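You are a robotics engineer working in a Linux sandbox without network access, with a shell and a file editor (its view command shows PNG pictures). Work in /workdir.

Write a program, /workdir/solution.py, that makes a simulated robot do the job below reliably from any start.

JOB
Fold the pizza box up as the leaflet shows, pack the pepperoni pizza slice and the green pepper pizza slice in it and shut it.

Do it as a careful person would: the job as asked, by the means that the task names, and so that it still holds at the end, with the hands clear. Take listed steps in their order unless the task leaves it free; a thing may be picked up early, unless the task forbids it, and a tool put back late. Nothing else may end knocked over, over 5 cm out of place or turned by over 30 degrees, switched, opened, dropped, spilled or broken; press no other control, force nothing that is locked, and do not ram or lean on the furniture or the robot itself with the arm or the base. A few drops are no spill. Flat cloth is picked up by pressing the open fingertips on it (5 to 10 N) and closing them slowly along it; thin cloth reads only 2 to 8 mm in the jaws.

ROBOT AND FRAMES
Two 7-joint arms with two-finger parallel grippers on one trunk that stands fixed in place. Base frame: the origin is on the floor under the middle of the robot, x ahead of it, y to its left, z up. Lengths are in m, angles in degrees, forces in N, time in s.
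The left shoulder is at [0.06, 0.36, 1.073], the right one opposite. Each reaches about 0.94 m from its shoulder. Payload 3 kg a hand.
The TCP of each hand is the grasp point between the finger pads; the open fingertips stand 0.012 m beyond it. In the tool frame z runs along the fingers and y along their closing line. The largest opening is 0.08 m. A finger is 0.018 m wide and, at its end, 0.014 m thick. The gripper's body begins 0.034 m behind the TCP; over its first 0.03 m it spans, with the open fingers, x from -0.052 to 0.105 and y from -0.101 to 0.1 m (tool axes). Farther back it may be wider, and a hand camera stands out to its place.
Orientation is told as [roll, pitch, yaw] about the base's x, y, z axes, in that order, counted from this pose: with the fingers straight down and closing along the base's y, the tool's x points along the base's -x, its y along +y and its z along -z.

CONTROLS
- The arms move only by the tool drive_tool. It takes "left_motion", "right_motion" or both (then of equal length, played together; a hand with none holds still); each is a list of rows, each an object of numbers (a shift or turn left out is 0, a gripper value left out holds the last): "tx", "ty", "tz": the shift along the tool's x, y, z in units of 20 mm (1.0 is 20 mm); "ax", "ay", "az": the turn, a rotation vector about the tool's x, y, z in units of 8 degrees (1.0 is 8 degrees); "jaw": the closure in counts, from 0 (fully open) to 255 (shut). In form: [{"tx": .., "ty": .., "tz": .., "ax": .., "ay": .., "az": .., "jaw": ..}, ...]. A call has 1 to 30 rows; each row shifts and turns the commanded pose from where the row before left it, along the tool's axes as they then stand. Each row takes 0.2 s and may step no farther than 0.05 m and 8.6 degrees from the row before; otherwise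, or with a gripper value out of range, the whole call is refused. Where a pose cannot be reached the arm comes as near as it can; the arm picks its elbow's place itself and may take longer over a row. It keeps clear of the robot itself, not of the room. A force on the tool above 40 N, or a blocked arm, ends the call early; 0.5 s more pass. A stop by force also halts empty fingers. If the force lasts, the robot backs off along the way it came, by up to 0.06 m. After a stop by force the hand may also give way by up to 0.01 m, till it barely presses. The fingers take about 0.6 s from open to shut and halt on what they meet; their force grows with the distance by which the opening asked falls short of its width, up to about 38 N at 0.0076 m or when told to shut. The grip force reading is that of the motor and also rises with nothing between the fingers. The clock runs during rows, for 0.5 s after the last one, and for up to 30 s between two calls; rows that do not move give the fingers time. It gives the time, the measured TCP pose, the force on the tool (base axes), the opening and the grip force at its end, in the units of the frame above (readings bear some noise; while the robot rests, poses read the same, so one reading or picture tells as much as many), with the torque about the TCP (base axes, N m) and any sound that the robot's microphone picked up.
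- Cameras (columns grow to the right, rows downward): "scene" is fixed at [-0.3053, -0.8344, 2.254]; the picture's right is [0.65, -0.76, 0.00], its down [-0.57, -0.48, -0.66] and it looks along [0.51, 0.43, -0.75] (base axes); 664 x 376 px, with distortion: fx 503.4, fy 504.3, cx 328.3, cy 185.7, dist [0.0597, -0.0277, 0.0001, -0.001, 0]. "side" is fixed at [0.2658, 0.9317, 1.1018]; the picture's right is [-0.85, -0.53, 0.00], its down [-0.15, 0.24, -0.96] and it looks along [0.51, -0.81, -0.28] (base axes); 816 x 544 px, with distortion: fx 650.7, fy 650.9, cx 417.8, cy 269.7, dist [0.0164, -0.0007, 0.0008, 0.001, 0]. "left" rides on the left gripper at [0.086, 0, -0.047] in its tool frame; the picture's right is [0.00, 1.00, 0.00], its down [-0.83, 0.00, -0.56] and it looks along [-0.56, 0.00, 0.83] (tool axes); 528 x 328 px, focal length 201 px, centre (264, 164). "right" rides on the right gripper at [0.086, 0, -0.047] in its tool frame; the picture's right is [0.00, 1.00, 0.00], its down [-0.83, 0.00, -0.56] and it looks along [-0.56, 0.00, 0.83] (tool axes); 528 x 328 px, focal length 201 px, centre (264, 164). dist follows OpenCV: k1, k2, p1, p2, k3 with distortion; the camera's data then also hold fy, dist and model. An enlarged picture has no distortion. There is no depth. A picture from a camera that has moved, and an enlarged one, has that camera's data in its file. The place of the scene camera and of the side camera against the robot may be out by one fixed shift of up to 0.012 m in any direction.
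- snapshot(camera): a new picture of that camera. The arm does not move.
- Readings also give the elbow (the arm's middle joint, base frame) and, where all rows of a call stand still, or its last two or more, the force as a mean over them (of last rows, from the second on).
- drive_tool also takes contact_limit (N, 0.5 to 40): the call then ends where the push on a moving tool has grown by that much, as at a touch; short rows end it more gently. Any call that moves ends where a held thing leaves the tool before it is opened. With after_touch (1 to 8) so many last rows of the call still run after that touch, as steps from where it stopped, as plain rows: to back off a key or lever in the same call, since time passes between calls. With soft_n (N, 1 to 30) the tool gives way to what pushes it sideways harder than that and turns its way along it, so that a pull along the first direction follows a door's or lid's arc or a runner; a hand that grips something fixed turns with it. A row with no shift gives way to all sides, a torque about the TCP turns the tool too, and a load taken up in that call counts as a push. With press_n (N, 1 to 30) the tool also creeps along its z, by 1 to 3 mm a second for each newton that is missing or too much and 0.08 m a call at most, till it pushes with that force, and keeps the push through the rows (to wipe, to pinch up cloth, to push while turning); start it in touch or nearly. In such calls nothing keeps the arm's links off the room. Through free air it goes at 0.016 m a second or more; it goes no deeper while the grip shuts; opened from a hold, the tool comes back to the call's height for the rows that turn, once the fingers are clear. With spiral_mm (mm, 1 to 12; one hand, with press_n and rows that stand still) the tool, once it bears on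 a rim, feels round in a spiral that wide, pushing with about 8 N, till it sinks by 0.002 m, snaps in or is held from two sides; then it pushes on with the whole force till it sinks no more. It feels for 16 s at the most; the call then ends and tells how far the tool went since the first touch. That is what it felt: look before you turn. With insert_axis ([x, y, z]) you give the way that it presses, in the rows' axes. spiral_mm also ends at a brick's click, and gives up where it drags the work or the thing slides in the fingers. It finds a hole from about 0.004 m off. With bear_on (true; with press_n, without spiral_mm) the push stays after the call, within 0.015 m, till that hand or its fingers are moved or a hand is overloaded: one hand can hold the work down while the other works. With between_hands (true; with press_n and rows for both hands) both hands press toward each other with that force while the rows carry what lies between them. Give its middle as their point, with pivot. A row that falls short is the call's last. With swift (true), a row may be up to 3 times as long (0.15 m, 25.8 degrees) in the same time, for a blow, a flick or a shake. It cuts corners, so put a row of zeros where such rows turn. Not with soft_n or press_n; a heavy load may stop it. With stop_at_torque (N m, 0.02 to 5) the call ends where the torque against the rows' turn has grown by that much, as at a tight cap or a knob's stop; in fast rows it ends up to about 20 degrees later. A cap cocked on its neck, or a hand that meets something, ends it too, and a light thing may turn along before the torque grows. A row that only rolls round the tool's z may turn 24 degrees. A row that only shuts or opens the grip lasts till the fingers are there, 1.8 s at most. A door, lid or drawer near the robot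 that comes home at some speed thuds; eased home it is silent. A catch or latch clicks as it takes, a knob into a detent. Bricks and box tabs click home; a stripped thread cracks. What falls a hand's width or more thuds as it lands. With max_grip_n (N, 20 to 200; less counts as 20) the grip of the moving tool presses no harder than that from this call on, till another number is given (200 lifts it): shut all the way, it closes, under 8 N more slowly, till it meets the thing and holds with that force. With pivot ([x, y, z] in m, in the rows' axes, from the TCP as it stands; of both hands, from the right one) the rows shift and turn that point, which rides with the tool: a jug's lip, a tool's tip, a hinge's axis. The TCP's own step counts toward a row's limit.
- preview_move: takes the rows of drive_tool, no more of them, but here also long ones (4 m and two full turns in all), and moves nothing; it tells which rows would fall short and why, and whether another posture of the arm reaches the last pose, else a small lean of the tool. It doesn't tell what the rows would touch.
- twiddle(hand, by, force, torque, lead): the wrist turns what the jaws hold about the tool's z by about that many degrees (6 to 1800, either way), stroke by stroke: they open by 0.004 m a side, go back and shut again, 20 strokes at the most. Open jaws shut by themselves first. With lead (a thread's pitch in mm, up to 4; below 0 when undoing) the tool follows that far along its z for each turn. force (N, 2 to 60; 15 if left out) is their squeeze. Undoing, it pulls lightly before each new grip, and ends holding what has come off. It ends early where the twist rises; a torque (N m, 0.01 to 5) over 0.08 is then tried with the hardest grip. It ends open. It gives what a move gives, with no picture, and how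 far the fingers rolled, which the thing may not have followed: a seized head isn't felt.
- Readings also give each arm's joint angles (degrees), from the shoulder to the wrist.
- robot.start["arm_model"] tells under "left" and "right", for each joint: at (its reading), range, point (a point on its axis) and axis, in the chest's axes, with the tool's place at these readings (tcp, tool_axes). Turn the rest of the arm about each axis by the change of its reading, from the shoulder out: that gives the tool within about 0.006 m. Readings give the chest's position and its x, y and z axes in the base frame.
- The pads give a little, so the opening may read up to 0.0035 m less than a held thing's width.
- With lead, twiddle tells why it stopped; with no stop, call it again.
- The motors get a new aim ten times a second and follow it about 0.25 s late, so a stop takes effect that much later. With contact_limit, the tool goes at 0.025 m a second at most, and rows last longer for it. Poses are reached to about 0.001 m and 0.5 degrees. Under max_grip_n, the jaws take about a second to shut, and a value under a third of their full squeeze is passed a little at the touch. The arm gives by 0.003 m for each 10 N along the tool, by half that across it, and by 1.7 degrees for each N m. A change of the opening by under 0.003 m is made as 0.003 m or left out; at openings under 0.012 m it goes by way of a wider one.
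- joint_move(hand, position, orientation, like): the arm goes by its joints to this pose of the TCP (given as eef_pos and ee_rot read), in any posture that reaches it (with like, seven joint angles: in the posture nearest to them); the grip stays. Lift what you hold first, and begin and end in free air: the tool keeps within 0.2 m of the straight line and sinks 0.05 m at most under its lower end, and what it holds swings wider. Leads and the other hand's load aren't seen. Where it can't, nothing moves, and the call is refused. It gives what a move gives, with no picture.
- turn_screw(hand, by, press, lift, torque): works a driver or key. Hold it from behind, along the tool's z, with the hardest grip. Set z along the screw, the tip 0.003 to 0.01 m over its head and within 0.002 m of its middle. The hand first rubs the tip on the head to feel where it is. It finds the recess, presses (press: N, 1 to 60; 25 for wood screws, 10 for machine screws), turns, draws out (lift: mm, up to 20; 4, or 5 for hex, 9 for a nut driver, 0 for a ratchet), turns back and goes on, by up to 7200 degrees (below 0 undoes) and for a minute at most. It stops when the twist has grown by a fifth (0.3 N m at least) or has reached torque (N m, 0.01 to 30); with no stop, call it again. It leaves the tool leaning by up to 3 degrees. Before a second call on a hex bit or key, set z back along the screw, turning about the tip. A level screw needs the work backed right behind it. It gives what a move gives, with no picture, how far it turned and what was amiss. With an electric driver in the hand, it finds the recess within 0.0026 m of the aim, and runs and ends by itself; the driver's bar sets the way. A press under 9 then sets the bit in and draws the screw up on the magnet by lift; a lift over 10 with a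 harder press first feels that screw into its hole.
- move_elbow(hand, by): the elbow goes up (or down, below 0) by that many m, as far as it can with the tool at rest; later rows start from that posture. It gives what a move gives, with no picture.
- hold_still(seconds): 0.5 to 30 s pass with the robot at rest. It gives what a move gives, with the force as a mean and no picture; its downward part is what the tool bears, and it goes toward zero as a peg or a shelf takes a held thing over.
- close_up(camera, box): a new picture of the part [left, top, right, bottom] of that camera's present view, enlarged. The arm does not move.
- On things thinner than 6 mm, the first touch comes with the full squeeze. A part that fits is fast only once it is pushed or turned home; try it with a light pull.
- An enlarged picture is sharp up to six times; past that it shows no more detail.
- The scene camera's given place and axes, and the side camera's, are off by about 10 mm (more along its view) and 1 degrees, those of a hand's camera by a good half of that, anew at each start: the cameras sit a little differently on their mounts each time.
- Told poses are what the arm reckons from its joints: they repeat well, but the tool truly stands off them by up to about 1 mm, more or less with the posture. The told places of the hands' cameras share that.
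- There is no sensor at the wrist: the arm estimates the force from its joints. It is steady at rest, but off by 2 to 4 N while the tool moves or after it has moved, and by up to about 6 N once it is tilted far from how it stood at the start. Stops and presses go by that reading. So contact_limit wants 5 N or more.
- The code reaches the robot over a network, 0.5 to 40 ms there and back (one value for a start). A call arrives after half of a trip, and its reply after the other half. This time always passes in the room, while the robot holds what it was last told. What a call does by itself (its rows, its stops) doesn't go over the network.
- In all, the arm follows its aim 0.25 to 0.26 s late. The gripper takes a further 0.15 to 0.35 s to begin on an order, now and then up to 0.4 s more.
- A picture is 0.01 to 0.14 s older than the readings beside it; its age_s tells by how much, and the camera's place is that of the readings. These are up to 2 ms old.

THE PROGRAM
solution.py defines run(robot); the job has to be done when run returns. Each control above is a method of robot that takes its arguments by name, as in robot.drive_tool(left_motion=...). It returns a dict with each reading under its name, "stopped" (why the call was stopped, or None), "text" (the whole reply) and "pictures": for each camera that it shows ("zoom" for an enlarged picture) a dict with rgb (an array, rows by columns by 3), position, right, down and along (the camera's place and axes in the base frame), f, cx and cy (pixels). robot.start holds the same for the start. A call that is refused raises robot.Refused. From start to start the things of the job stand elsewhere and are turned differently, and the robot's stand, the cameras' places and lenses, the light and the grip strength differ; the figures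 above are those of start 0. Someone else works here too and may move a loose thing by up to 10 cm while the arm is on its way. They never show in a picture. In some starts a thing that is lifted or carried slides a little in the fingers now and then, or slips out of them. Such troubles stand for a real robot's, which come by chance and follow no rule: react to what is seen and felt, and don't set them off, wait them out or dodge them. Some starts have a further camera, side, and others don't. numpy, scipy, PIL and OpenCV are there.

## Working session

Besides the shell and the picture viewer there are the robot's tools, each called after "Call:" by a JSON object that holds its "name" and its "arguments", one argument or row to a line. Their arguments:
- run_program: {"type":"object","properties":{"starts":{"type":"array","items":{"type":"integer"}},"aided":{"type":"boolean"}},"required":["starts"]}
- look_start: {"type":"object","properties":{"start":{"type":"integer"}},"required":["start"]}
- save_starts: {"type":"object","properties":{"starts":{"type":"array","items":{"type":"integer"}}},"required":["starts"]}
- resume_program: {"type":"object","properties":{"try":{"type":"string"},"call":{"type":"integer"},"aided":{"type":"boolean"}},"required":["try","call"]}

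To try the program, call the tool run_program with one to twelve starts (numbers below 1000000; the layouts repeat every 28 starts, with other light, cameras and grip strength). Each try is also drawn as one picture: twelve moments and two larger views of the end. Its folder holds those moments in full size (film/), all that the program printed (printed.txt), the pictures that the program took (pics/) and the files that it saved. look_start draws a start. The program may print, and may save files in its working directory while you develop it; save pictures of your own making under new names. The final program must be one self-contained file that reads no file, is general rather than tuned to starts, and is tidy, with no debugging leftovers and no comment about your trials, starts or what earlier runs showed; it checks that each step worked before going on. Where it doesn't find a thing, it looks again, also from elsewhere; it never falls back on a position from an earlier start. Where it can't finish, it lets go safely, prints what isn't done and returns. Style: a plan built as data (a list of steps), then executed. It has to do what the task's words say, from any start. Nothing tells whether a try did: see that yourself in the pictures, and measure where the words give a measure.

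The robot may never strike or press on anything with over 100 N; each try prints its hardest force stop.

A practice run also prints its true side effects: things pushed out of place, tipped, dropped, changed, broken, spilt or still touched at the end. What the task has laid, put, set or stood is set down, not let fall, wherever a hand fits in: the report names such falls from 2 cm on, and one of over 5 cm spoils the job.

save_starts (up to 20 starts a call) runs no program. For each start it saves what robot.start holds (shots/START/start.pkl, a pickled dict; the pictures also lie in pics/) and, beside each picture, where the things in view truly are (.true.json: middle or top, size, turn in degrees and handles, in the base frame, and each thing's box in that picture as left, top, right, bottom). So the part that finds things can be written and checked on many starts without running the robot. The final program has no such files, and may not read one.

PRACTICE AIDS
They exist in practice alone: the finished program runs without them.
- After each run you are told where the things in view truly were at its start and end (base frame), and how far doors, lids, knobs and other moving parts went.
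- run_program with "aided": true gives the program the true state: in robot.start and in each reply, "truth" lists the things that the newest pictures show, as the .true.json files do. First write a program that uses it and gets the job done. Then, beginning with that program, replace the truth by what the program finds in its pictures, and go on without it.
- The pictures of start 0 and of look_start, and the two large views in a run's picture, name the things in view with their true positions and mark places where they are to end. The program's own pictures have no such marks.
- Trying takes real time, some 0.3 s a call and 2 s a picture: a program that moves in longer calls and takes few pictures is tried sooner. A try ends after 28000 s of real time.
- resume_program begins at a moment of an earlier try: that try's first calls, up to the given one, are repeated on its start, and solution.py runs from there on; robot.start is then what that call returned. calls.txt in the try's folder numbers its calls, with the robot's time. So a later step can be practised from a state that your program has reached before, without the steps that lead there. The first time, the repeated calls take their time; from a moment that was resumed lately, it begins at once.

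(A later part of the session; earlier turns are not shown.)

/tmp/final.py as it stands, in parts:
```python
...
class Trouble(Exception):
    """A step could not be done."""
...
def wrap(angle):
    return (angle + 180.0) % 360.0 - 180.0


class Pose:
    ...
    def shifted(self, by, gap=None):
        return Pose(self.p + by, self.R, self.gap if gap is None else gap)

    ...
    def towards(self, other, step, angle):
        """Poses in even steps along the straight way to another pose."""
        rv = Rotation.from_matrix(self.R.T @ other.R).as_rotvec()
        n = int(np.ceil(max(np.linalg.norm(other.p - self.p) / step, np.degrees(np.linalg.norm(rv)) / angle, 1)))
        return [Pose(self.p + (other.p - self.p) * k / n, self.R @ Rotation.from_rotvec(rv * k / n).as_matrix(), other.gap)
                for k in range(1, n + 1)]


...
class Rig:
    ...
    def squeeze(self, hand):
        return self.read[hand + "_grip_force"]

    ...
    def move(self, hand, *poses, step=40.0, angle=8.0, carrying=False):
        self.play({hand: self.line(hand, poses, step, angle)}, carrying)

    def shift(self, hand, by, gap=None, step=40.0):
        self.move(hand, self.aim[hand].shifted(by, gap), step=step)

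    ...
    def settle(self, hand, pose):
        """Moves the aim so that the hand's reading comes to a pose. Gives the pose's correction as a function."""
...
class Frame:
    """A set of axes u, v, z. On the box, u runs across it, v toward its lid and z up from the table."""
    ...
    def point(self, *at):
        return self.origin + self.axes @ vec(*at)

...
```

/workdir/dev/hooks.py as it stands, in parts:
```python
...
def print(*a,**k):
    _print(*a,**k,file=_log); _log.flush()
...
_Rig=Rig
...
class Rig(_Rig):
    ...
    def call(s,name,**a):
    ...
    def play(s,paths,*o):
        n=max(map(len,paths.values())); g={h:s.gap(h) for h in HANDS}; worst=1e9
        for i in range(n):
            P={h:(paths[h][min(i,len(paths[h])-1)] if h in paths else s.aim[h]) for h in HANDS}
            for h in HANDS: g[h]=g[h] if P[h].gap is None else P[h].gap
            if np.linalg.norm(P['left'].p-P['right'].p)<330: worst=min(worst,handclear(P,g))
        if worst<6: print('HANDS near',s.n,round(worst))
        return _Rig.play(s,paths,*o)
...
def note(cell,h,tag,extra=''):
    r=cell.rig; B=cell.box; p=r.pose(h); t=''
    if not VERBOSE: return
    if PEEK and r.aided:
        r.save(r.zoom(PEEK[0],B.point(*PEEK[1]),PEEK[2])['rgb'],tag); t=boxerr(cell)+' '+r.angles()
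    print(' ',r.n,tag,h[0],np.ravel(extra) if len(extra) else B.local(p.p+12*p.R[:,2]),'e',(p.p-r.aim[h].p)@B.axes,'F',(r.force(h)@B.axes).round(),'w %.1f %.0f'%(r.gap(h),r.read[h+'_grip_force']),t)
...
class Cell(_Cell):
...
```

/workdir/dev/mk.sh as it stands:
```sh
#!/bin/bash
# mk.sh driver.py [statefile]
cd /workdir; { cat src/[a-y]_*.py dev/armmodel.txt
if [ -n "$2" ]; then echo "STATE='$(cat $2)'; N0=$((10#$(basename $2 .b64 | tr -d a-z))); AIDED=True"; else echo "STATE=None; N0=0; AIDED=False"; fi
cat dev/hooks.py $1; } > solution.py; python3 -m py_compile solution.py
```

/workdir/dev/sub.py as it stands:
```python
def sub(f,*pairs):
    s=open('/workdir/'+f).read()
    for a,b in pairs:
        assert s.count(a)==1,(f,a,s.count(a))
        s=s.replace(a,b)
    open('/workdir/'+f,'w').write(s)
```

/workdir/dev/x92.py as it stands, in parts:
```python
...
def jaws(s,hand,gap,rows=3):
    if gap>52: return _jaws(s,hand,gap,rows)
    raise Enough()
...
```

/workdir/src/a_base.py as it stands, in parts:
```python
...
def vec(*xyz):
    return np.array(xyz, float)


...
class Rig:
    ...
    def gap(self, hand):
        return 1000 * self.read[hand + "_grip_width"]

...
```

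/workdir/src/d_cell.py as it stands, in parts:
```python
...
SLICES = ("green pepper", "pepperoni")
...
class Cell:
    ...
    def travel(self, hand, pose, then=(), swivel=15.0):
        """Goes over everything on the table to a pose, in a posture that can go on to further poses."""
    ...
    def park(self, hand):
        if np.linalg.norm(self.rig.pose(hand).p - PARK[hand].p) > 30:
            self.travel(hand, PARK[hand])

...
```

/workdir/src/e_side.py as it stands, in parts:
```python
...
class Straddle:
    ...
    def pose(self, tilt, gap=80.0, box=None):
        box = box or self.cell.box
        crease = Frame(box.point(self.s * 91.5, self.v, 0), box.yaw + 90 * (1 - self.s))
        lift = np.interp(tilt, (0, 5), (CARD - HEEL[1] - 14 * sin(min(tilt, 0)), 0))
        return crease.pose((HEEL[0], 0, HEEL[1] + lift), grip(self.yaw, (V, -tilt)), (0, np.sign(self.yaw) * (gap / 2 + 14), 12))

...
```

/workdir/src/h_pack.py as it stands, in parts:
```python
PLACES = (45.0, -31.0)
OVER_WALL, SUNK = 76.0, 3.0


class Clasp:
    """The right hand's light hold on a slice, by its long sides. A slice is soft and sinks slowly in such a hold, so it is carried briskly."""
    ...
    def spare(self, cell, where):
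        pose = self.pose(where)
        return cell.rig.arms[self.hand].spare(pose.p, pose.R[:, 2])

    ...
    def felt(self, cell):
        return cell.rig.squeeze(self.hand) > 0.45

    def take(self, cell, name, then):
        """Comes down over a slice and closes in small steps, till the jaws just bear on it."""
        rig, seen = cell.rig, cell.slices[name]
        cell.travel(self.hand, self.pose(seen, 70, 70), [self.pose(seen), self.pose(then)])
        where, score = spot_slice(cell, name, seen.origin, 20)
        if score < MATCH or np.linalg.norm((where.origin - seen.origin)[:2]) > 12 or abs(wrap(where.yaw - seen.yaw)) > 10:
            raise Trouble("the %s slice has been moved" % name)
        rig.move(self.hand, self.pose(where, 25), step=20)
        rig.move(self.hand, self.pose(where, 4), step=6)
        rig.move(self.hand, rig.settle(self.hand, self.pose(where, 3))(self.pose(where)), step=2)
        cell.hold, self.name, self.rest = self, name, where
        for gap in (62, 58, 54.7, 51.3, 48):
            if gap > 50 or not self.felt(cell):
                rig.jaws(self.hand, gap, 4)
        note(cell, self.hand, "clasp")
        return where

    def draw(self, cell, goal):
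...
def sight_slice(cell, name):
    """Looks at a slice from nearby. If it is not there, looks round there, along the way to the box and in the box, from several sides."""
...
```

```bash
cd /workdir; cat $(ls -d runs/* | tail -1)/log.txt | cut -c1-300
```

```text
SLICE pepperoni [ 701.  -190.6  766. ] -93.00000000000001 0.85 
SLICE pepperoni [ 701.9 -191.6  766. ] -93.00000000000001 0.81 
53.2 57.0/0.1 | 53.7/1.7 | 53.7/1.3 53.7/1.6 53.7/1.3
53.2 56.8/0.0 | 51.9/1.8 | 51.7/0.8 51.7/1.6 52.1/2.5
53.2 57.2/0.0 | 51.7/2.0 | 51.7/2.5 51.9/2.5 51.9/2.4
53.2 57.0/0.0 | 53.9/2.4 | 53.9/2.6 53.9/3.1 53.9/2.5
53.2 57.0/0.0 | 53.9/2.2 | 53.9/2.9 53.9/2.1 53.9/2.2
53.2 57.0/0.0 | 53.9/2.5 | 53.9/2.5 53.9/2.1 53.9/2.2
53.2 57.0/0.1 | 53.9/2.9 | 53.9/2.8 53.9/2.5 53.9/2.8
53.2 57.0/0.1 | 53.9/2.8 | 53.9/2.4 53.9/2.2 53.9/2.3
53.2 57.0/0.0 | 53.9/2.4 | 53.9/2.4 53.9/2.3 53.9/2.1
53.2 57.0/0.1 | 53.9/2.4 | 53.9/3.0 53.9/2.4 53.9/2.1
52.6 56.1/0.0 | 52.6/0.7 | 53.5/2.9 53.5/2.8 53.5/2.4
52.6 56.3/0.1 | 53.7/3.2 | 53.9/3.1 53.9/3.4 53.9/3.1
52.6 55.9/0.1 | S4:45.8/7.0 | 53.5/2.7 53.5/2.9 53.5/2.6
52.6 56.5/0.0 | 53.0/0.0 | 53.0/2.0 53.0/2.4 53.0/2.5
52.6 56.1/0.0 | 53.0/2.6 | 53.2/2.7 53.2/2.7 53.0/2.3
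52.6 56.1/0.0 | 53.0/2.4 | 53.0/2.1 53.5/3.5 53.5/3.2
52.6 56.3/0.0 | 53.7/3.0 | 53.9/3.0 53.9/2.8 53.9/4.2
52.6 55.9/0.1 | 52.4/0.0 | 53.7/3.1 53.7/3.2 53.7/2.8
52.6 55.7/0.0 | S4:45.3/5.7 | 53.7/2.8 53.7/3.4 53.7/3.3
52.6 56.5/0.1 | S2:45.8/6.8 | 62.5/0.0 53.5/1.5 52.8/0.1
52.0 55.9/0.0 | 51.9/0.9 | 52.8/2.1 53.0/2.9 53.0/3.2
52.0 56.1/0.0 | S2:45.1/6.7 | 46.2/8.9 51.7/0.7 53.0/3.1
52.0 55.2/0.1 | S4:51.9/2.2 | 51.9/2.7 52.1/3.2 52.1/2.8
52.0 55.0/0.1 | S4:51.7/2.1 | 51.9/2.5 51.9/3.1 52.1/3.2
52.0 55.0/0.0 | 52.6/2.0 | 52.1/0.2 52.1/2.8 51.9/2.8
52.0 55.9/0.0 | 51.9/3.3 | 52.1/3.5 51.9/3.2 51.9/3.5
52.0 55.0/0.1 | S4:45.1/7.1 | 48.6/14.4 48.0/14.1 48.6/14.0
52.0 55.4/0.0 | 52.1/3.2 | 52.1/3.4 52.1/3.7 52.4/3.5
52.0 55.2/0.1 | S4:51.7/3.0 | 52.1/3.8 51.9/3.2 51.9/3.4
52.0 55.0/0.1 | S4:45.1/6.2 | 52.6/2.9 S2:51.7/0.0 53.0/2.8
51.3 55.0/0.0 | S4:44.4/7.0 | 51.0/18.9 51.7/3.3 51.7/3.0
51.3 54.8/0.1 | S4:51.0/3.4 | 51.0/3.7 50.8/3.7 51.0/3.0
51.3 55.0/0.1 | 52.4/2.9 | 52.4/3.3 52.4/3.7 52.4/3.4
51.3 54.3/0.1 | S4:44.4/7.0 | 52.6/2.9 51.3/3.7 51.3/3.4
51.3 55.2/0.0 | S4:44.7/7.7 | 51.7/1.5 51.9/1.6 51.9/2.6
51.3 55.0/0.2 | 51.9/2.5 | 51.9/2.0 51.9/2.5 51.9/2.2
51.3 55.0/0.0 | 51.9/2.2 | 51.9/2.2 51.9/3.0 51.9/2.6
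51.3 55.0/0.1 | 51.9/2.5 | 51.7/2.1 51.9/2.4 51.7/2.2
51.3 55.0/0.1 | 51.7/1.6 | 51.7/2.5 51.9/2.2 51.9/2.0
51.3 55.0/0.0 | 51.7/1.6 | 51.7/2.7 51.9/2.4 51.9/2.6
50.5 53.9/0.0 | S4:44.0/7.1 | 51.3/2.5 51.3/2.5 51.3/2.2
50.5 54.3/0.0 | S4:44.0/6.9 | 51.0/2.5 51.0/2.4 51.0/2.6
50.5 54.1/0.1 | 51.0/2.5 | 51.0/2.3 51.0/2.1 51.0/1.9
50.5 53.9/0.1 | 50.8/2.6 | 50.8/1.8 50.8/2.0 50.8/2.1
50.5 53.9/0.2 | S4:49.7/2.2 | 49.7/2.2 49.7/1.8 49.7/1.8
50.5 53.7/0.1 | S4:44.0/7.1 | 51.0/2.0 51.0/1.7 51.0/2.3
50.5 53.9/0.1 | 50.6/0.8 | 51.0/2.4 51.3/1.9 51.0/1.6
50.5 54.1/0.0 | 51.0/1.7 | 51.0/2.0 51.0/1.8 51.0/2.4
50.5 54.1/0.0 | 50.8/2.3 | 51.0/2.5 51.0/2.3 51.0/2.2
50.5 53.9/0.1 | 51.0/2.5 | 51.0/2.1 51.0/2.6 51.0/2.1
```

```bash
cd /workdir; cat > dev/x93.py <<'E'
GAPS=(53.2,51.3,53.2,52.6)
def run(robot):
    cell=Cell(robot); rig=cell.rig; name='pepperoni'
    where=sight_slice(cell,name)
    clasp=Clasp(min((-90, 90), key=lambda yaw: abs(wrap(where.yaw + yaw - 40))))
    home=where
    cell.travel('right', clasp.pose(where, 70, 70), [clasp.pose(where)])
    def rd(r): return '%s%.1f/%.1f'%('S'+r['stopped'][15:17].strip()+':' if r['stopped'] else '',rig.gap('right'),rig.squeeze('right'))
    def go(g,n): return rd(_Rig.call(rig,'drive_tool',right_motion=[dict(jaw=255*(1-g/80))]*n))
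    def truth():
        rig.call('snapshot',camera='right'); t=rig.T[name+' pizza slice']; return Frame(1000*np.array(t['centre'])+5*Z,t['yaw']),t['tilt']
    for g in GAPS:
      for k in range(8):
        where,_=truth()
        rig.move('right', clasp.pose(where, 25,62), clasp.pose(where, 4), step=12)
        rig.move('right', rig.settle('right', clasp.pose(where, 3))(clasp.pose(where)), step=2)
        go(g+7,3); go(g+3.6,3); a=go(g,4)
        aim=rig.aim['right']=rig.aim['right'].shifted(0); aim.gap=None
        z0=rig.pose('right').p[2]-where.origin[2]
        off,up=aim.shifted(8*Z),aim.shifted(30*Z); far=up.shifted(vec(0,100,0))
        path=aim.towards(off,4,8)+off.towards(up,18,8)+up.towards(far,35,8)+far.towards(up,35,8)+[up]*8
        n=rig.n; rig.patience=5; rig.play({'right':path})
        f,tilt=truth(); b='%.1f/%.1f'%(rig.gap('right'),rig.squeeze('right'))
        print(g,a,'|',b,'sunk %.1f tilt %d calls %d'%(rig.pose('right').p[2]-f.origin[2]-z0,tilt,rig.n-n))
        rig.move('right',clasp.pose(home,3),step=8); rig.jaws('right',62,3); rig.shift('right',40*Z)
E
dev/mk.sh dev/x93.py runs/104_start1018/state420.b64
```

```text
(no output)
```

Call:
{"name": "resume_program", "arguments": {
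  "try": "104_start1018",
  "call": 420,
  "aided": true
}}

```text
start 1018: the program crashed; ended at 1096 s after 192 calls; force stops 0; side effects: pepperoni slice is still touched; picture: runs/108_start1018/film.png
truly, at the start (base frame, m): pizza box middle [0.714, 0.094, 0.741], turned 1.0 degrees; pepperoni pizza slice middle [0.701, -0.192, 0.761], turned -93.0 degrees; pizza box inside top [0.714, 0.095, 0.743], turned 1.0 degrees; green pepper pizza slice middle [0.86, -0.208, 0.761], turned -98.0 degrees; pizza box left back ear middle [0.597, 0.213, 0.741], turned to 0.0 degrees (shut 90.0, open 0.0); pizza box left side middle [0.598, 0.093, 0.741], turned to 0.0 degrees (shut 90.0, open 0.0); pizza box back wall middle [0.713, 0.215, 0.741], turned to -0.0 degrees (shut 90.0, open 0.0); pizza box left lid wing middle [0.606, 0.332, 0.741], turned to 0.0 degrees (shut 90.0, open 0.0); pizza box lid middle [0.712, 0.33, 0.741], turned to 0.0 degrees (shut 90.0, open 0.0); pizza box left front ear middle [0.599, -0.03, 0.741], turned to -0.0 degrees (shut 90.0, open 0.0); pizza box front wall middle [0.715, -0.027, 0.741], turned to -0.0 degrees (shut 90.0, open 0.0); pizza box right back ear middle [0.828, 0.215, 0.741], turned to 0.0 degrees (shut 90.0, open 0.0); pizza box right side middle [0.829, 0.095, 0.741], turned to 0.0 degrees (shut 90.0, open 0.0); pizza box wall top middle [0.715, -0.054, 0.741], turned to -0.0 degrees (shut 90.0, open 0.0); pizza box inner wall middle [0.715, -0.081, 0.741], turned to 0.0 degrees (shut 90.0, open 0.0); serving board middle [0.78, -0.2, 0.746], turned -96.0 degrees
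truly, at the end (base frame, m): pizza box middle [0.627, 0.097, 0.741], turned 88.0 degrees; pepperoni pizza slice middle [0.703, -0.04, 0.784], turned -96.0 degrees; pizza box inside top [0.625, 0.097, 0.743], turned 88.0 degrees; green pepper pizza slice middle [0.86, -0.207, 0.761], turned -98.0 degrees; pizza box left side middle [0.623, 0.006, 0.766], turned to 89.7 degrees (shut 90.0, open 0.0); pizza box wall top middle [0.72, 0.093, 0.79], turned to 78.5 degrees (shut 90.0, open 0.0); pizza box inner wall middle [0.717, 0.094, 0.767], turned to 100.5 degrees (shut 90.0, open 0.0); pizza box front wall middle [0.724, 0.093, 0.766], turned to 89.5 degrees (shut 90.0, open 0.0); pizza box right side middle [0.631, 0.189, 0.766], turned to 90.0 degrees (shut 90.0, open 0.0); serving board middle [0.781, -0.198, 0.746], turned -96.0 degrees; pizza box left back ear middle [0.529, 0.037, 0.766], turned to 85.1 degrees (shut 90.0, open 0.0); pizza box right back ear middle [0.534, 0.166, 0.765], turned to 85.4 degrees (shut 90.0, open 0.0); pizza box back wall middle [0.511, 0.102, 0.755], turned to 35.0 degrees (shut 90.0, open 0.0); pizza box lid middle [0.415, 0.106, 0.819], turned to -1.6 degrees (shut 90.0, open 0.0); pizza box left lid wing middle [0.417, 0.009, 0.834], turned to 57.5 degrees (shut 90.0, open 0.0); pizza box right lid wing middle [0.425, 0.203, 0.834], turned to 57.5 degrees (shut 90.0, open 0.0)
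truly, parts that move: pizza box left back ear turns from 90 (shut) to 0 (open) degrees: 0 at the start, 0 to 85.1 on the way, 85.1 at the end; pizza box left side turns from 90 (shut) to 0 (open) degrees: 0 at the start, 0 to 89.7 on the way, 89.7 at the end; pizza box back wall turns from 90 (shut) to 0 (open) degrees: -0 at the start, -0 to 35 on the way, 35 at the end; pizza box left lid wing turns from 90 (shut) to 0 (open) degrees: 0 at the start, 0 to 57.5 on the way, 57.5 at the end; pizza box lid turns from 90 (shut) to 0 (open) degrees: 0 at the start, -1.6 to 0 on the way, -1.6 at the end; pizza box left front ear turns from 90 (shut) to 0 (open) degrees: -0 at the start, -0 to -0 on the way, -0 at the end; pizza box front wall turns from 90 (shut) to 0 (open) degrees: -0 at the start, -0 to 89.5 on the way, 89.5 at the end; pizza box right back ear turns from 90 (shut) to 0 (open) degrees: 0 at the start, 0 to 85.4 on the way, 85.4 at the end
Traceback (most recent call last):
  File "solution.py", line 1998, in run
    n=rig.n; rig.patience=5; rig.play({'right':path})
                             ~~~~~~~~^^^^^^^^^^^^^^^^
  File "solution.py", line 1899, in play
    return _Rig.play(s,paths,*o)
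           ~~~~~~~~~^^^^^^^^^^^^
  File "solution.py", line 197, in play
    self.confirm(reply, paths)
    ~~~~~~~~~~~~^^^^^^^^^^^^^^
  File "solution.py", line 207, in confirm
    raise Trouble("a pose was out of reach")
<run_path>.Trouble: a pose was out of reach
```

```bash
cd /workdir; cat $(ls -d runs/* | tail -1)/log.txt | cut -c1-200
```

```text
SLICE pepperoni [ 701.  -190.6  766. ] -93.00000000000001 0.85 err [-1.4 -0.1  5.   0. ]
53.2 53.5/1.1 | 53.9/2.7 sunk 0.2 tilt 0 calls 2
53.2 53.2/0.6 | 53.9/2.9 sunk 0.4 tilt 0 calls 2
53.2 53.2/0.2 | 53.9/2.5 sunk 0.4 tilt 0 calls 2
53.2 53.2/1.2 | 53.9/2.3 sunk 0.2 tilt 0 calls 2
53.2 53.2/1.1 | 53.9/2.4 sunk 0.5 tilt 0 calls 2
53.2 53.2/0.0 | 53.9/2.4 sunk 0.8 tilt 0 calls 2
53.2 53.2/0.6 | 53.9/2.8 sunk 1.0 tilt 0 calls 2
53.2 53.0/0.2 | 53.9/2.5 sunk 1.0 tilt 0 calls 2
51.3 52.1/2.4 | 52.6/3.9 sunk 2.1 tilt 0 calls 2
STOP 512 drive_tool stopped in row 7 (right hand): the held thing left the tool; [(array([-1.,  0., -0.]), 51.5)]
51.3 51.7/3.2 | 51.7/2.9 sunk 2.1 tilt 0 calls 4
STOP 516 drive_tool stopped in row 4 (right hand): the held thing left the tool; [(array([-0., -1., -1.]), 51.3)]
51.3 51.9/2.3 | 52.6/3.0 sunk 1.7 tilt 0 calls 2
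51.3 S4:44.7/7.3 | 51.7/1.2 sunk 4.8 tilt 0 calls 2
STOP 543 drive_tool stopped in row 3 (right hand): the held thing left the tool; [(array([-0.,  1., -3.]), 51.5)]
51.3 51.7/3.3 | 51.7/2.4 sunk 3.0 tilt 0 calls 4
STOP 547 drive_tool stopped in row 4 (right hand): the held thing left the tool; [(array([2., 2., 0.]), 51.3)]
STOP 549 drive_tool stopped in row 1 (right hand): the held thing left the tool; [(array([ 2.,  1., -1.]), 51.0)]
51.3 S4:48.8/2.6 | 51.3/0.0 sunk 32.6 tilt 20 calls 2
HANDS near 566 -20
SHORT 567 right hand out of reach, approached as far as the arm can: row 7 (row 7: the arm would meet the other arm; short by 0.022 m and 0.0 degrees)
CLEAR 567 (45, -14, 268, 158)
```

```bash
cd /workdir; python3 - <<'E'
exec(open('/workdir/dev/sub.py').read())
sub('src/h_pack.py',
("""OVER_WALL, SUNK = 76.0, 3.0
""","""OVER_WALL, SUNK, WIDTH = 76.0, 3.0, 54.0
"""),
("""    \"\"\"The right hand's light hold on a slice, by its long sides. A slice is soft and sinks slowly in such a hold, so it is carried briskly.\"\"\"""",
"""    \"\"\"The right hand's light hold on a slice, by its long sides.\"\"\""""),
("""        \"\"\"Comes down over a slice and closes in small steps, till the jaws just bear on it.\"\"\"
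""","""        \"\"\"Comes down over a slice and takes hold of it.\"\"\"
"""),
("""        for gap in (62, 58, 54.7, 51.3, 48):
            if gap > 50 or not self.felt(cell):
                rig.jaws(self.hand, gap, 4)
        note(cell, self.hand, "clasp")
        return where
""","""        self.close(cell)
        return where

    def close(self, cell):
        \"\"\"Closes till the jaws just bear on the slice. Asked for a millimetre less, they would chatter on it and let it slide.\"\"\"
        rig, gap = cell.rig, WIDTH - 0.7
        for _ in range(8):
            for wider in (7.2, 3.6, 0):
                rig.jaws(self.hand, gap + wider, 4)
            rig.wait(1.5)
            note(cell, self.hand, "clasp %.1f %.1f" % (gap, rig.squeeze(self.hand)))
            if rig.squeeze(self.hand) < 1:
                gap -= 0.32
            elif rig.squeeze(self.hand) < 5 and -0.2 < rig.gap(self.hand) - gap < 1.5:
                return
        raise Trouble("the jaws get no steady hold on the %s slice" % self.name)
"""))
E
cat > dev/x93.py <<'E'
VERBOSE=0
_wait=Rig.wait
def wait(s,t):
    a='%.1f/%.1f'%(s.gap('right'),s.squeeze('right')); _wait(s,t); print('[%.1f: %s > %.1f/%.1f]'%(s.aim['right'].gap,a,s.gap('right'),s.squeeze('right')),end=' ')
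Rig.wait=wait
def run(robot):
    cell=Cell(robot); rig=cell.rig; cell.park('left')
    name=max(SLICES,key=lambda each: Clasp(90).spare(cell, cell.slices[each]))
    where=sight_slice(cell,name)
    clasp=Clasp(min((-90, 90), key=lambda yaw: abs(wrap(where.yaw + yaw - 40)))); clasp.name=name
    home=where; rng=np.random.default_rng(1)
    cell.travel('right', clasp.pose(where, 70, 70), [clasp.pose(where)])
    def truth():
        rig.call('snapshot',camera='right'); t=rig.T[name+' pizza slice']; return Frame(1000*np.array(t['centre'])+5*Z,t['yaw']),t['tilt']
    for k in range(20):
        where,_=truth(); e=rng.normal(size=3)*(1.5,2,0.7)
        where=Frame(where.point(e[0],e[1],0),where.yaw+e[2])
        rig.move('right', clasp.pose(where, 25,70), clasp.pose(where, 4), step=12)
        rig.move('right', rig.settle('right', clasp.pose(where, 3))(clasp.pose(where)), step=2)
        clasp.close(cell)
        aim=rig.aim['right']
        z0=rig.pose('right').p[2]-where.origin[2]
        off,up=aim.shifted(8*Z),aim.shifted(40*Z); far=up.shifted(vec(-100,0,0))
        path=aim.towards(off,4,8)+off.towards(up,18,8)+up.towards(far,35,8)+far.towards(up,35,8)+[up]*8
        n=rig.n; rig.patience=5; rig.play({'right':path})
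        f,tilt=truth(); b='%.1f/%.1f'%(rig.gap('right'),rig.squeeze('right'))
        sunk=rig.pose('right').p[2]-f.origin[2]-z0
        print('|',b,'sunk %.1f tilt %d calls %d'%(sunk,tilt,rig.n-n),e)
        if sunk>15: return
        rig.move('right',clasp.pose(home,3),step=8); rig.jaws('right',62,3); rig.shift('right',40*Z)
E
dev/mk.sh dev/x93.py runs/104_start1018/state420.b64; grep -H "pack one" runs/101_*/log.txt
```

```text
runs/101_start29/log.txt:STATE 404 pack one slice
runs/101_start30/log.txt:STATE 420 pack one slice
runs/101_start34/log.txt:STATE 403 pack one slice
runs/101_start35/log.txt:STATE 417 pack one slice
runs/101_start36/log.txt:STATE 425 pack one slice
runs/101_start38/log.txt:STATE 404 pack one slice
runs/101_start41/log.txt:STATE 385 pack one slice
runs/101_start42/log.txt:STATE 381 pack one slice
runs/101_start43/log.txt:STATE 401 pack one slice
runs/101_start45/log.txt:STATE 422 pack one slice
runs/101_start61/log.txt:STATE 446 pack one slice
runs/101_start80/log.txt:STATE 381 pack one slice
```

Call:
{"name": "resume_program", "arguments": {
  "try": "104_start1018",
  "call": 420,
  "aided": true
}}

```text
start 1018: the program crashed; ended at 1268 s after 284 calls; force stops 0; side effects: pepperoni slice is still touched; picture: runs/109_start1018/film.png
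truly, at the start (base frame, m): pizza box middle [0.714, 0.094, 0.741], turned 1.0 degrees; pepperoni pizza slice middle [0.701, -0.192, 0.761], turned -93.0 degrees; pizza box inside top [0.714, 0.095, 0.743], turned 1.0 degrees; green pepper pizza slice middle [0.86, -0.208, 0.761], turned -98.0 degrees; pizza box left back ear middle [0.597, 0.213, 0.741], turned to 0.0 degrees (shut 90.0, open 0.0); pizza box left side middle [0.598, 0.093, 0.741], turned to 0.0 degrees (shut 90.0, open 0.0); pizza box back wall middle [0.713, 0.215, 0.741], turned to -0.0 degrees (shut 90.0, open 0.0); pizza box left lid wing middle [0.606, 0.332, 0.741], turned to 0.0 degrees (shut 90.0, open 0.0); pizza box lid middle [0.712, 0.33, 0.741], turned to 0.0 degrees (shut 90.0, open 0.0); pizza box left front ear middle [0.599, -0.03, 0.741], turned to -0.0 degrees (shut 90.0, open 0.0); pizza box front wall middle [0.715, -0.027, 0.741], turned to -0.0 degrees (shut 90.0, open 0.0); pizza box right back ear middle [0.828, 0.215, 0.741], turned to 0.0 degrees (shut 90.0, open 0.0); pizza box right side middle [0.829, 0.095, 0.741], turned to 0.0 degrees (shut 90.0, open 0.0); pizza box wall top middle [0.715, -0.054, 0.741], turned to -0.0 degrees (shut 90.0, open 0.0); pizza box inner wall middle [0.715, -0.081, 0.741], turned to 0.0 degrees (shut 90.0, open 0.0); serving board middle [0.78, -0.2, 0.746], turned -96.0 degrees
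truly, at the end (base frame, m): pizza box middle [0.629, 0.091, 0.741], turned 86.0 degrees; pepperoni pizza slice middle [0.703, -0.192, 0.761], turned -93.0 degrees; pizza box inside top [0.627, 0.092, 0.743], turned 86.0 degrees; green pepper pizza slice middle [0.86, -0.208, 0.761], turned -98.0 degrees; serving board middle [0.78, -0.2, 0.746], turned -96.0 degrees; pizza box left side middle [0.622, 0.0, 0.766], turned to 89.7 degrees (shut 90.0, open 0.0); pizza box front wall middle [0.725, 0.085, 0.766], turned to 89.5 degrees (shut 90.0, open 0.0); pizza box inner wall middle [0.718, 0.085, 0.767], turned to 100.5 degrees (shut 90.0, open 0.0); pizza box wall top middle [0.722, 0.085, 0.79], turned to 78.5 degrees (shut 90.0, open 0.0); pizza box left back ear middle [0.529, 0.034, 0.766], turned to 85.1 degrees (shut 90.0, open 0.0); pizza box back wall middle [0.513, 0.1, 0.755], turned to 35.0 degrees (shut 90.0, open 0.0); pizza box left lid wing middle [0.416, 0.009, 0.835], turned to 57.5 degrees (shut 90.0, open 0.0); pizza box right side middle [0.635, 0.183, 0.766], turned to 90.0 degrees (shut 90.0, open 0.0); pizza box right back ear middle [0.538, 0.163, 0.765], turned to 85.4 degrees (shut 90.0, open 0.0); pizza box right lid wing middle [0.43, 0.203, 0.835], turned to 57.5 degrees (shut 90.0, open 0.0); box leaflet middle [0.993, 0.109, 0.873], turned -91.0 degrees
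truly, parts that move: pizza box left back ear turns from 90 (shut) to 0 (open) degrees: 0 at the start, 0 to 85.1 on the way, 85.1 at the end; pizza box left side turns from 90 (shut) to 0 (open) degrees: 0 at the start, 0 to 89.7 on the way, 89.7 at the end; pizza box back wall turns from 90 (shut) to 0 (open) degrees: -0 at the start, -0 to 35 on the way, 35 at the end; pizza box left lid wing turns from 90 (shut) to 0 (open) degrees: 0 at the start, 0 to 57.5 on the way, 57.5 at the end; pizza box lid turns from 90 (shut) to 0 (open) degrees: 0 at the start, -1.6 to 0 on the way, -1.6 at the end; pizza box left front ear turns from 90 (shut) to 0 (open) degrees: -0 at the start, -0 to -0 on the way, -0 at the end; pizza box front wall turns from 90 (shut) to 0 (open) degrees: -0 at the start, -0 to 89.5 on the way, 89.5 at the end; pizza box right back ear turns from 90 (shut) to 0 (open) degrees: 0 at the start, 0 to 85.4 on the way, 85.4 at the end
Traceback (most recent call last):
  File "solution.py", line 2007, in run
    clasp.close(cell)
    ~~~~~~~~~~~^^^^^^
  File "solution.py", line 1590, in close
    raise Trouble("the jaws get no steady hold on the %s slice" % self.name)
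<run_path>.Trouble: the jaws get no steady hold on the pepperoni slice
```

```bash
cd /workdir; cat $(ls -d runs/* | tail -1)/log.txt | cut -c1-250
```

```text
SLICE pepperoni [ 701.  -190.6  766. ] -93.00000000000001 0.85 err [-1.4 -0.1  5.   0. ]
[53.3: 53.2/0.2 > 53.2/0.3] [53.0: 51.3/0.4 > 51.3/0.5] [52.7: 52.6/0.7 > 52.6/1.5] | 53.5/3.5 sunk 0.8 tilt 0 calls 2 [0.5 1.6 0.2]
[53.3: 52.1/3.3 > 52.4/3.3] [53.3: 52.1/2.4 > 52.1/2.9] [53.3: 53.9/1.9 > 53.9/2.0] | 53.9/1.7 sunk 0.1 tilt 0 calls 2 [-2.   1.8  0.3]
[53.3: 53.9/2.5 > 53.9/2.7] | 53.9/2.0 sunk -0.1 tilt 0 calls 2 [-0.8  1.2  0.3]
[53.3: 53.7/1.6 > 53.7/1.5] | 53.7/1.4 sunk -0.2 tilt 0 calls 2 [0.4 0.1 0.4]
[53.3: 51.7/1.3 > 51.7/1.3] [53.3: 51.9/2.6 > 52.1/2.4] [53.3: 53.9/2.4 > 53.9/2.0] | 53.9/1.6 sunk 0.3 tilt 0 calls 2 [-1.1 -0.3 -0.3]
[53.3: 53.9/3.0 > 53.9/2.0] | 53.9/2.2 sunk -0.1 tilt 0 calls 2 [ 0.9  0.1 -0.2]
[53.3: 53.7/1.6 > 53.7/1.9] | 53.7/1.5 sunk 1.3 tilt 0 calls 2 [-1.2 -0.5  0. ]
[53.3: 53.5/1.2 > 53.5/1.4] | 53.5/0.9 sunk 1.3 tilt 0 calls 2 [-0.4  2.6  0.7]
[53.3: 52.1/2.8 > 52.1/3.0] [53.3: 53.9/2.6 > 53.9/1.7] | 53.9/2.0 sunk 0.0 tilt 0 calls 2 [-4.1 -3.8 -0.1]
[53.3: 53.9/1.9 > 53.9/2.3] | 53.9/2.3 sunk -0.6 tilt 0 calls 2 [-0.6  0.4  0.2]
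[53.3: 53.7/1.5 > 53.7/2.1] | 53.9/2.5 sunk -0.2 tilt 0 calls 2 [ 3.2 -2.2 -0.3]
[53.3: 53.7/1.3 > 53.7/1.6] | 53.7/1.8 sunk 0.5 tilt 0 calls 2 [3.1 1.3 0.5]
[53.3: 51.9/2.2 > 51.7/2.0] [53.3: 53.9/2.1 > 53.7/2.3] | 53.9/2.8 sunk 0.1 tilt 0 calls 2 [-0.8 -3.3  0.1]
[53.3: 53.7/1.8 > 53.7/1.4] | 53.7/2.0 sunk 0.3 tilt 0 calls 2 [ 0.2 -2.5 -0.5]
[53.3: 51.5/1.3 > 54.6/0.2] [53.0: 52.8/0.9 > 52.8/0.9] [52.7: 51.5/1.6 > 51.5/1.5] [52.7: 53.2/1.6 > 53.0/1.4] | 53.7/2.9 sunk 0.7 tilt 0 calls 2 [-0.1 -1.9 -0.1]
[53.3: 51.7/1.7 > 51.5/1.2] [53.3: 51.5/1.2 > 54.3/0.1] [53.0: 51.7/2.2 > 52.1/2.8] [53.0: 51.9/3.2 > 52.1/3.3] [53.0: 52.4/3.3 > 52.1/3.1] [53.0: 52.1/3.2 > 52.4/4.2] [53.0: 52.1/3.1 > 52.1/2.5] [53.0: 51.9/2.3 > 52.1/2.8] 
```

```bash
cd /workdir; cat > dev/x94.py <<'E'
def run(robot):
    cell=Cell(robot); rig=cell.rig; cell.park('left')
    name=max(SLICES,key=lambda each: Clasp(90).spare(cell, cell.slices[each]))
    where=sight_slice(cell,name)
    clasp=Clasp(min((-90, 90), key=lambda yaw: abs(wrap(where.yaw + yaw - 40)))); clasp.name=name
    rng=np.random.default_rng(1)
    cell.travel('right', clasp.pose(where, 70, 70), [clasp.pose(where)])
    def rd(r): return '%s%.1f/%.1f'%('S'+r['stopped'][15:17].strip()+':' if r['stopped'] else '',rig.gap('right'),rig.squeeze('right'))
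    def go(g,n): return rd(_Rig.call(rig,'drive_tool',right_motion=[dict(jaw=255*(1-g/80))]*n))
    def still(t=0.5): return rd(_Rig.call(rig,'hold_still',seconds=t))
    def truth():
        rig.call('snapshot',camera='right'); t=rig.T[name+' pizza slice']; return Frame(1000*np.array(t['centre'])+5*Z,t['yaw']),t['tilt']
    for pre,n in (((60.5,56.9),4),((70,),1),((60.5,56.9),1)):
        print('air',pre,n,[ (go(66,3),[go(p,n) for p in pre],go(53.3,n))[-1] for k in range(5)])
    rig.move('right', clasp.pose(where, 25,70), clasp.pose(where, 4), step=12)
    true=rig.settle('right', clasp.pose(where, 3))
    for pre,n in (((),1),((60.5,56.9),1),((60.5,56.9),4),((58,),1)):
      for k in range(8):
        where,_=truth(); e=rng.normal(size=3)*(1.5,6,0.7)
        rig.move('right',true(clasp.pose(Frame(where.point(e[0],e[1],0),where.yaw+e[2]),0,66)),step=4)
        print(pre,n,[go(p,n) for p in pre],go(53.3,n),still(),still(),still(1),e); go(66,2)
E
dev/mk.sh dev/x94.py runs/104_start1018/state420.b64
```

```text
(no output)
```

Call:
{"name": "resume_program", "arguments": {
  "try": "104_start1018",
  "call": 420,
  "aided": true
}}

```text
start 1018: the program ran to its end; ended at 1230 s after 330 calls; force stops 0; side effects: none; picture: runs/110_start1018/film.png
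truly, at the start (base frame, m): pizza box middle [0.714, 0.094, 0.741], turned 1.0 degrees; pepperoni pizza slice middle [0.701, -0.192, 0.761], turned -93.0 degrees; pizza box inside top [0.714, 0.095, 0.743], turned 1.0 degrees; green pepper pizza slice middle [0.86, -0.208, 0.761], turned -98.0 degrees; pizza box left back ear middle [0.597, 0.213, 0.741], turned to 0.0 degrees (shut 90.0, open 0.0); pizza box left side middle [0.598, 0.093, 0.741], turned to 0.0 degrees (shut 90.0, open 0.0); pizza box back wall middle [0.713, 0.215, 0.741], turned to -0.0 degrees (shut 90.0, open 0.0); pizza box left lid wing middle [0.606, 0.332, 0.741], turned to 0.0 degrees (shut 90.0, open 0.0); pizza box lid middle [0.712, 0.33, 0.741], turned to 0.0 degrees (shut 90.0, open 0.0); pizza box left front ear middle [0.599, -0.03, 0.741], turned to -0.0 degrees (shut 90.0, open 0.0); pizza box front wall middle [0.715, -0.027, 0.741], turned to -0.0 degrees (shut 90.0, open 0.0); pizza box right back ear middle [0.828, 0.215, 0.741], turned to 0.0 degrees (shut 90.0, open 0.0); pizza box right side middle [0.829, 0.095, 0.741], turned to 0.0 degrees (shut 90.0, open 0.0); pizza box wall top middle [0.715, -0.054, 0.741], turned to -0.0 degrees (shut 90.0, open 0.0); pizza box inner wall middle [0.715, -0.081, 0.741], turned to 0.0 degrees (shut 90.0, open 0.0); serving board middle [0.78, -0.2, 0.746], turned -96.0 degrees
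truly, at the end (base frame, m): pizza box middle [0.629, 0.091, 0.741], turned 86.0 degrees; pepperoni pizza slice middle [0.7, -0.199, 0.761], turned -92.0 degrees; pizza box inside top [0.627, 0.092, 0.743], turned 86.0 degrees; green pepper pizza slice middle [0.86, -0.208, 0.761], turned -98.0 degrees; serving board middle [0.78, -0.2, 0.746], turned -96.0 degrees; pizza box left side middle [0.622, 0.0, 0.766], turned to 89.7 degrees (shut 90.0, open 0.0); pizza box front wall middle [0.725, 0.085, 0.766], turned to 89.5 degrees (shut 90.0, open 0.0); pizza box inner wall middle [0.718, 0.085, 0.767], turned to 100.5 degrees (shut 90.0, open 0.0); pizza box wall top middle [0.722, 0.085, 0.79], turned to 78.5 degrees (shut 90.0, open 0.0); pizza box left back ear middle [0.529, 0.034, 0.766], turned to 85.1 degrees (shut 90.0, open 0.0); pizza box back wall middle [0.513, 0.1, 0.755], turned to 35.0 degrees (shut 90.0, open 0.0); pizza box left lid wing middle [0.416, 0.009, 0.835], turned to 57.5 degrees (shut 90.0, open 0.0); pizza box right side middle [0.635, 0.183, 0.766], turned to 90.0 degrees (shut 90.0, open 0.0); pizza box right back ear middle [0.538, 0.163, 0.765], turned to 85.4 degrees (shut 90.0, open 0.0); pizza box right lid wing middle [0.43, 0.203, 0.835], turned to 57.5 degrees (shut 90.0, open 0.0); box leaflet middle [0.993, 0.109, 0.873], turned -91.0 degrees
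truly, parts that move: pizza box left back ear turns from 90 (shut) to 0 (open) degrees: 0 at the start, 0 to 85.1 on the way, 85.1 at the end; pizza box left side turns from 90 (shut) to 0 (open) degrees: 0 at the start, 0 to 89.7 on the way, 89.7 at the end; pizza box back wall turns from 90 (shut) to 0 (open) degrees: -0 at the start, -0 to 35 on the way, 35 at the end; pizza box left lid wing turns from 90 (shut) to 0 (open) degrees: 0 at the start, 0 to 57.5 on the way, 57.5 at the end; pizza box lid turns from 90 (shut) to 0 (open) degrees: 0 at the start, -1.6 to 0 on the way, -1.6 at the end; pizza box left front ear turns from 90 (shut) to 0 (open) degrees: -0 at the start, -0 to -0 on the way, -0 at the end; pizza box front wall turns from 90 (shut) to 0 (open) degrees: -0 at the start, -0 to 89.5 on the way, 89.5 at the end; pizza box right back ear turns from 90 (shut) to 0 (open) degrees: 0 at the start, 0 to 85.4 on the way, 85.4 at the end
```

```bash
cd /workdir; cat $(ls -d runs/* | tail -1)/log.txt | cut -c1-250
```

```text
SLICE pepperoni [ 700.9 -191.1  766. ] -93.00000000000001 0.85 err [-0.9 -0.1  5.   0. ]
air (60.5, 56.9) 4 ['53.0/0.1', '53.0/0.0', '53.0/0.0', '53.0/0.0', '53.0/0.1']
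air (70,) 1 ['53.0/0.0', '53.0/0.0', '53.0/0.1', '53.0/0.0', '53.0/0.0']
air (60.5, 56.9) 1 ['53.0/0.1', '53.0/0.1', '53.0/0.0', '53.0/0.1', '53.0/0.2']
() 1 [] 53.5/0.9 53.2/1.0 53.2/0.3 53.2/1.2 [0.5 4.9 0.2]
() 1 [] 53.7/1.1 53.7/0.1 53.7/1.0 53.7/1.0 [-2.   5.4  0.3]
() 1 [] 51.7/0.9 51.7/1.5 51.7/1.7 51.5/1.4 [-0.8  3.5  0.3]
() 1 [] 51.7/1.2 51.7/1.0 51.7/1.4 51.7/1.4 [0.4 0.2 0.4]
() 1 [] 51.7/2.3 51.7/1.7 51.7/1.5 51.7/1.8 [-1.1 -1.  -0.3]
() 1 [] 52.1/2.5 52.4/2.9 52.4/4.0 52.1/3.3 [ 0.9  0.2 -0.2]
() 1 [] 51.7/1.6 51.9/2.8 51.9/2.5 51.9/1.6 [-1.2 -1.5  0. ]
() 1 [] 53.5/1.6 53.5/1.2 53.5/1.5 53.5/1.5 [-0.4  7.8  0.7]
(60.5, 56.9) 1 ['60.5/0.4', '56.5/0.1'] 51.7/1.9 51.9/2.9 51.9/2.1 51.9/2.6 [ -4.1 -11.3  -0.1]
(60.5, 56.9) 1 ['60.1/0.0', '57.0/0.0'] 53.7/1.7 53.7/2.3 53.7/1.4 53.7/0.9 [-0.6  1.3  0.2]
(60.5, 56.9) 1 ['60.7/0.6', '56.8/0.1'] 51.7/1.4 51.7/1.6 51.7/2.1 51.7/1.5 [ 3.2 -6.7 -0.3]
(60.5, 56.9) 1 ['60.7/0.0', '56.8/0.2'] 51.7/1.7 51.7/0.9 51.7/1.9 51.7/1.9 [3.1 3.9 0.5]
(60.5, 56.9) 1 ['60.7/0.1', '56.8/0.1'] 52.4/3.5 52.4/3.9 52.4/3.5 52.4/2.4 [-0.8 -9.9  0.1]
(60.5, 56.9) 1 ['60.3/0.1', '57.2/0.1'] 51.9/1.8 51.7/1.5 51.7/1.7 51.7/1.9 [ 0.2 -7.4 -0.5]
(60.5, 56.9) 1 ['60.7/0.1', '56.8/0.0'] 51.9/2.3 51.9/2.1 51.9/3.0 52.1/2.3 [-0.1 -5.7 -0.1]
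(60.5, 56.9) 1 ['60.1/0.1', '57.0/0.1'] 53.9/2.0 53.9/1.8 53.9/2.1 53.9/2.0 [ 0.1  0.2 -0.4]
(60.5, 56.9) 4 ['60.9/0.1', '57.0/0.1'] 53.7/1.4 53.7/1.6 53.7/2.0 53.7/2.2 [0.9 5.3 0.2]
(60.5, 56.9) 4 ['60.7/0.2', '56.8/0.1'] 51.7/1.6 51.7/2.0 51.9/1.7 51.9/2.4 [-1.2  4.4 -0.4]
(60.5, 56.9) 4 ['60.1/0.0', '57.0/0.0'] 53.7/1.7 53.9/1.5 53.9/1.9 53.7/1.5 [ 1.3 -6.4  0.6]
(60.5, 56.9) 4 ['60.7/0.0', '56.8/0.0'] 51.7/1.4 51.7/2.0 51.7/1.2 51.7/1.6 [-0.  -7.5 -0.2]
(60.5, 56.9) 4 ['60.7/0.1', '56.8/0.0'] 51.7/1.8 51.7/1.3 51.7/1.5 51.7/1.3 [ 0.1  1.6 -0.7]
(60.5, 56.9) 4 ['60.7/0.1', '57.0/0.3'] 53.9/2.6 53.9/2.6 53.9/2.9 53.9/2.4 [-1.7  1.2 -0.3]
(60.5, 56.9) 4 ['60.9/0.1', '57.0/0.1'] 53.7/2.1 53.7/1.4 53.7/1.1 53.7/1.6 [ 0.4  4.6 -1.2]
(60.5, 56.9) 4 ['60.7/0.0', '56.8/0.0'] 51.7/1.7 51.7/1.7 51.7/2.1 51.7/1.7 [ 0.4  7.3 -0.2]
(58,) 1 ['57.6/0.1'] 51.7/1.4 51.7/1.6 51.9/2.1 51.7/0.7 [-1.2  4.5  0.2]
(58,) 1 ['57.9/0.0'] 53.5/1.8 53.5/1.5 53.7/1.6 53.5/1.8 [ 1.3 -2.1 -1. ]
(58,) 1 ['57.4/0.1'] 51.9/2.3 51.7/1.4 51.7/1.7 51.7/1.8 [-0.2 -2.7  0.5]
(58,) 1 ['57.9/0.1'] 51.7/1.9 51.7/1.3 51.7/2.3 51.7/0.9 [ 0.3 -9.8 -0.8]
(58,) 1 ['57.9/0.0'] 53.7/1.8 53.7/1.5 53.7/1.8 53.5/1.5 [ 1.3  4.1 -0.4]
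(58,) 1 ['57.6/0.0'] 51.7/2.2 51.7/1.5 51.7/2.1 51.7/1.5 [-0.   2.7  0.3]
(58,) 1 ['57.9/0.0'] 51.7/2.3 52.1/2.5 51.9/2.8 52.1/2.4 [ 1.3  1.5 -0.1]
(58,) 1 ['58.1/0.1'] 53.7/2.0 53.7/1.8 53.7/1.2 53.7/1.7 [-0.4  6.3 -1.6]
```

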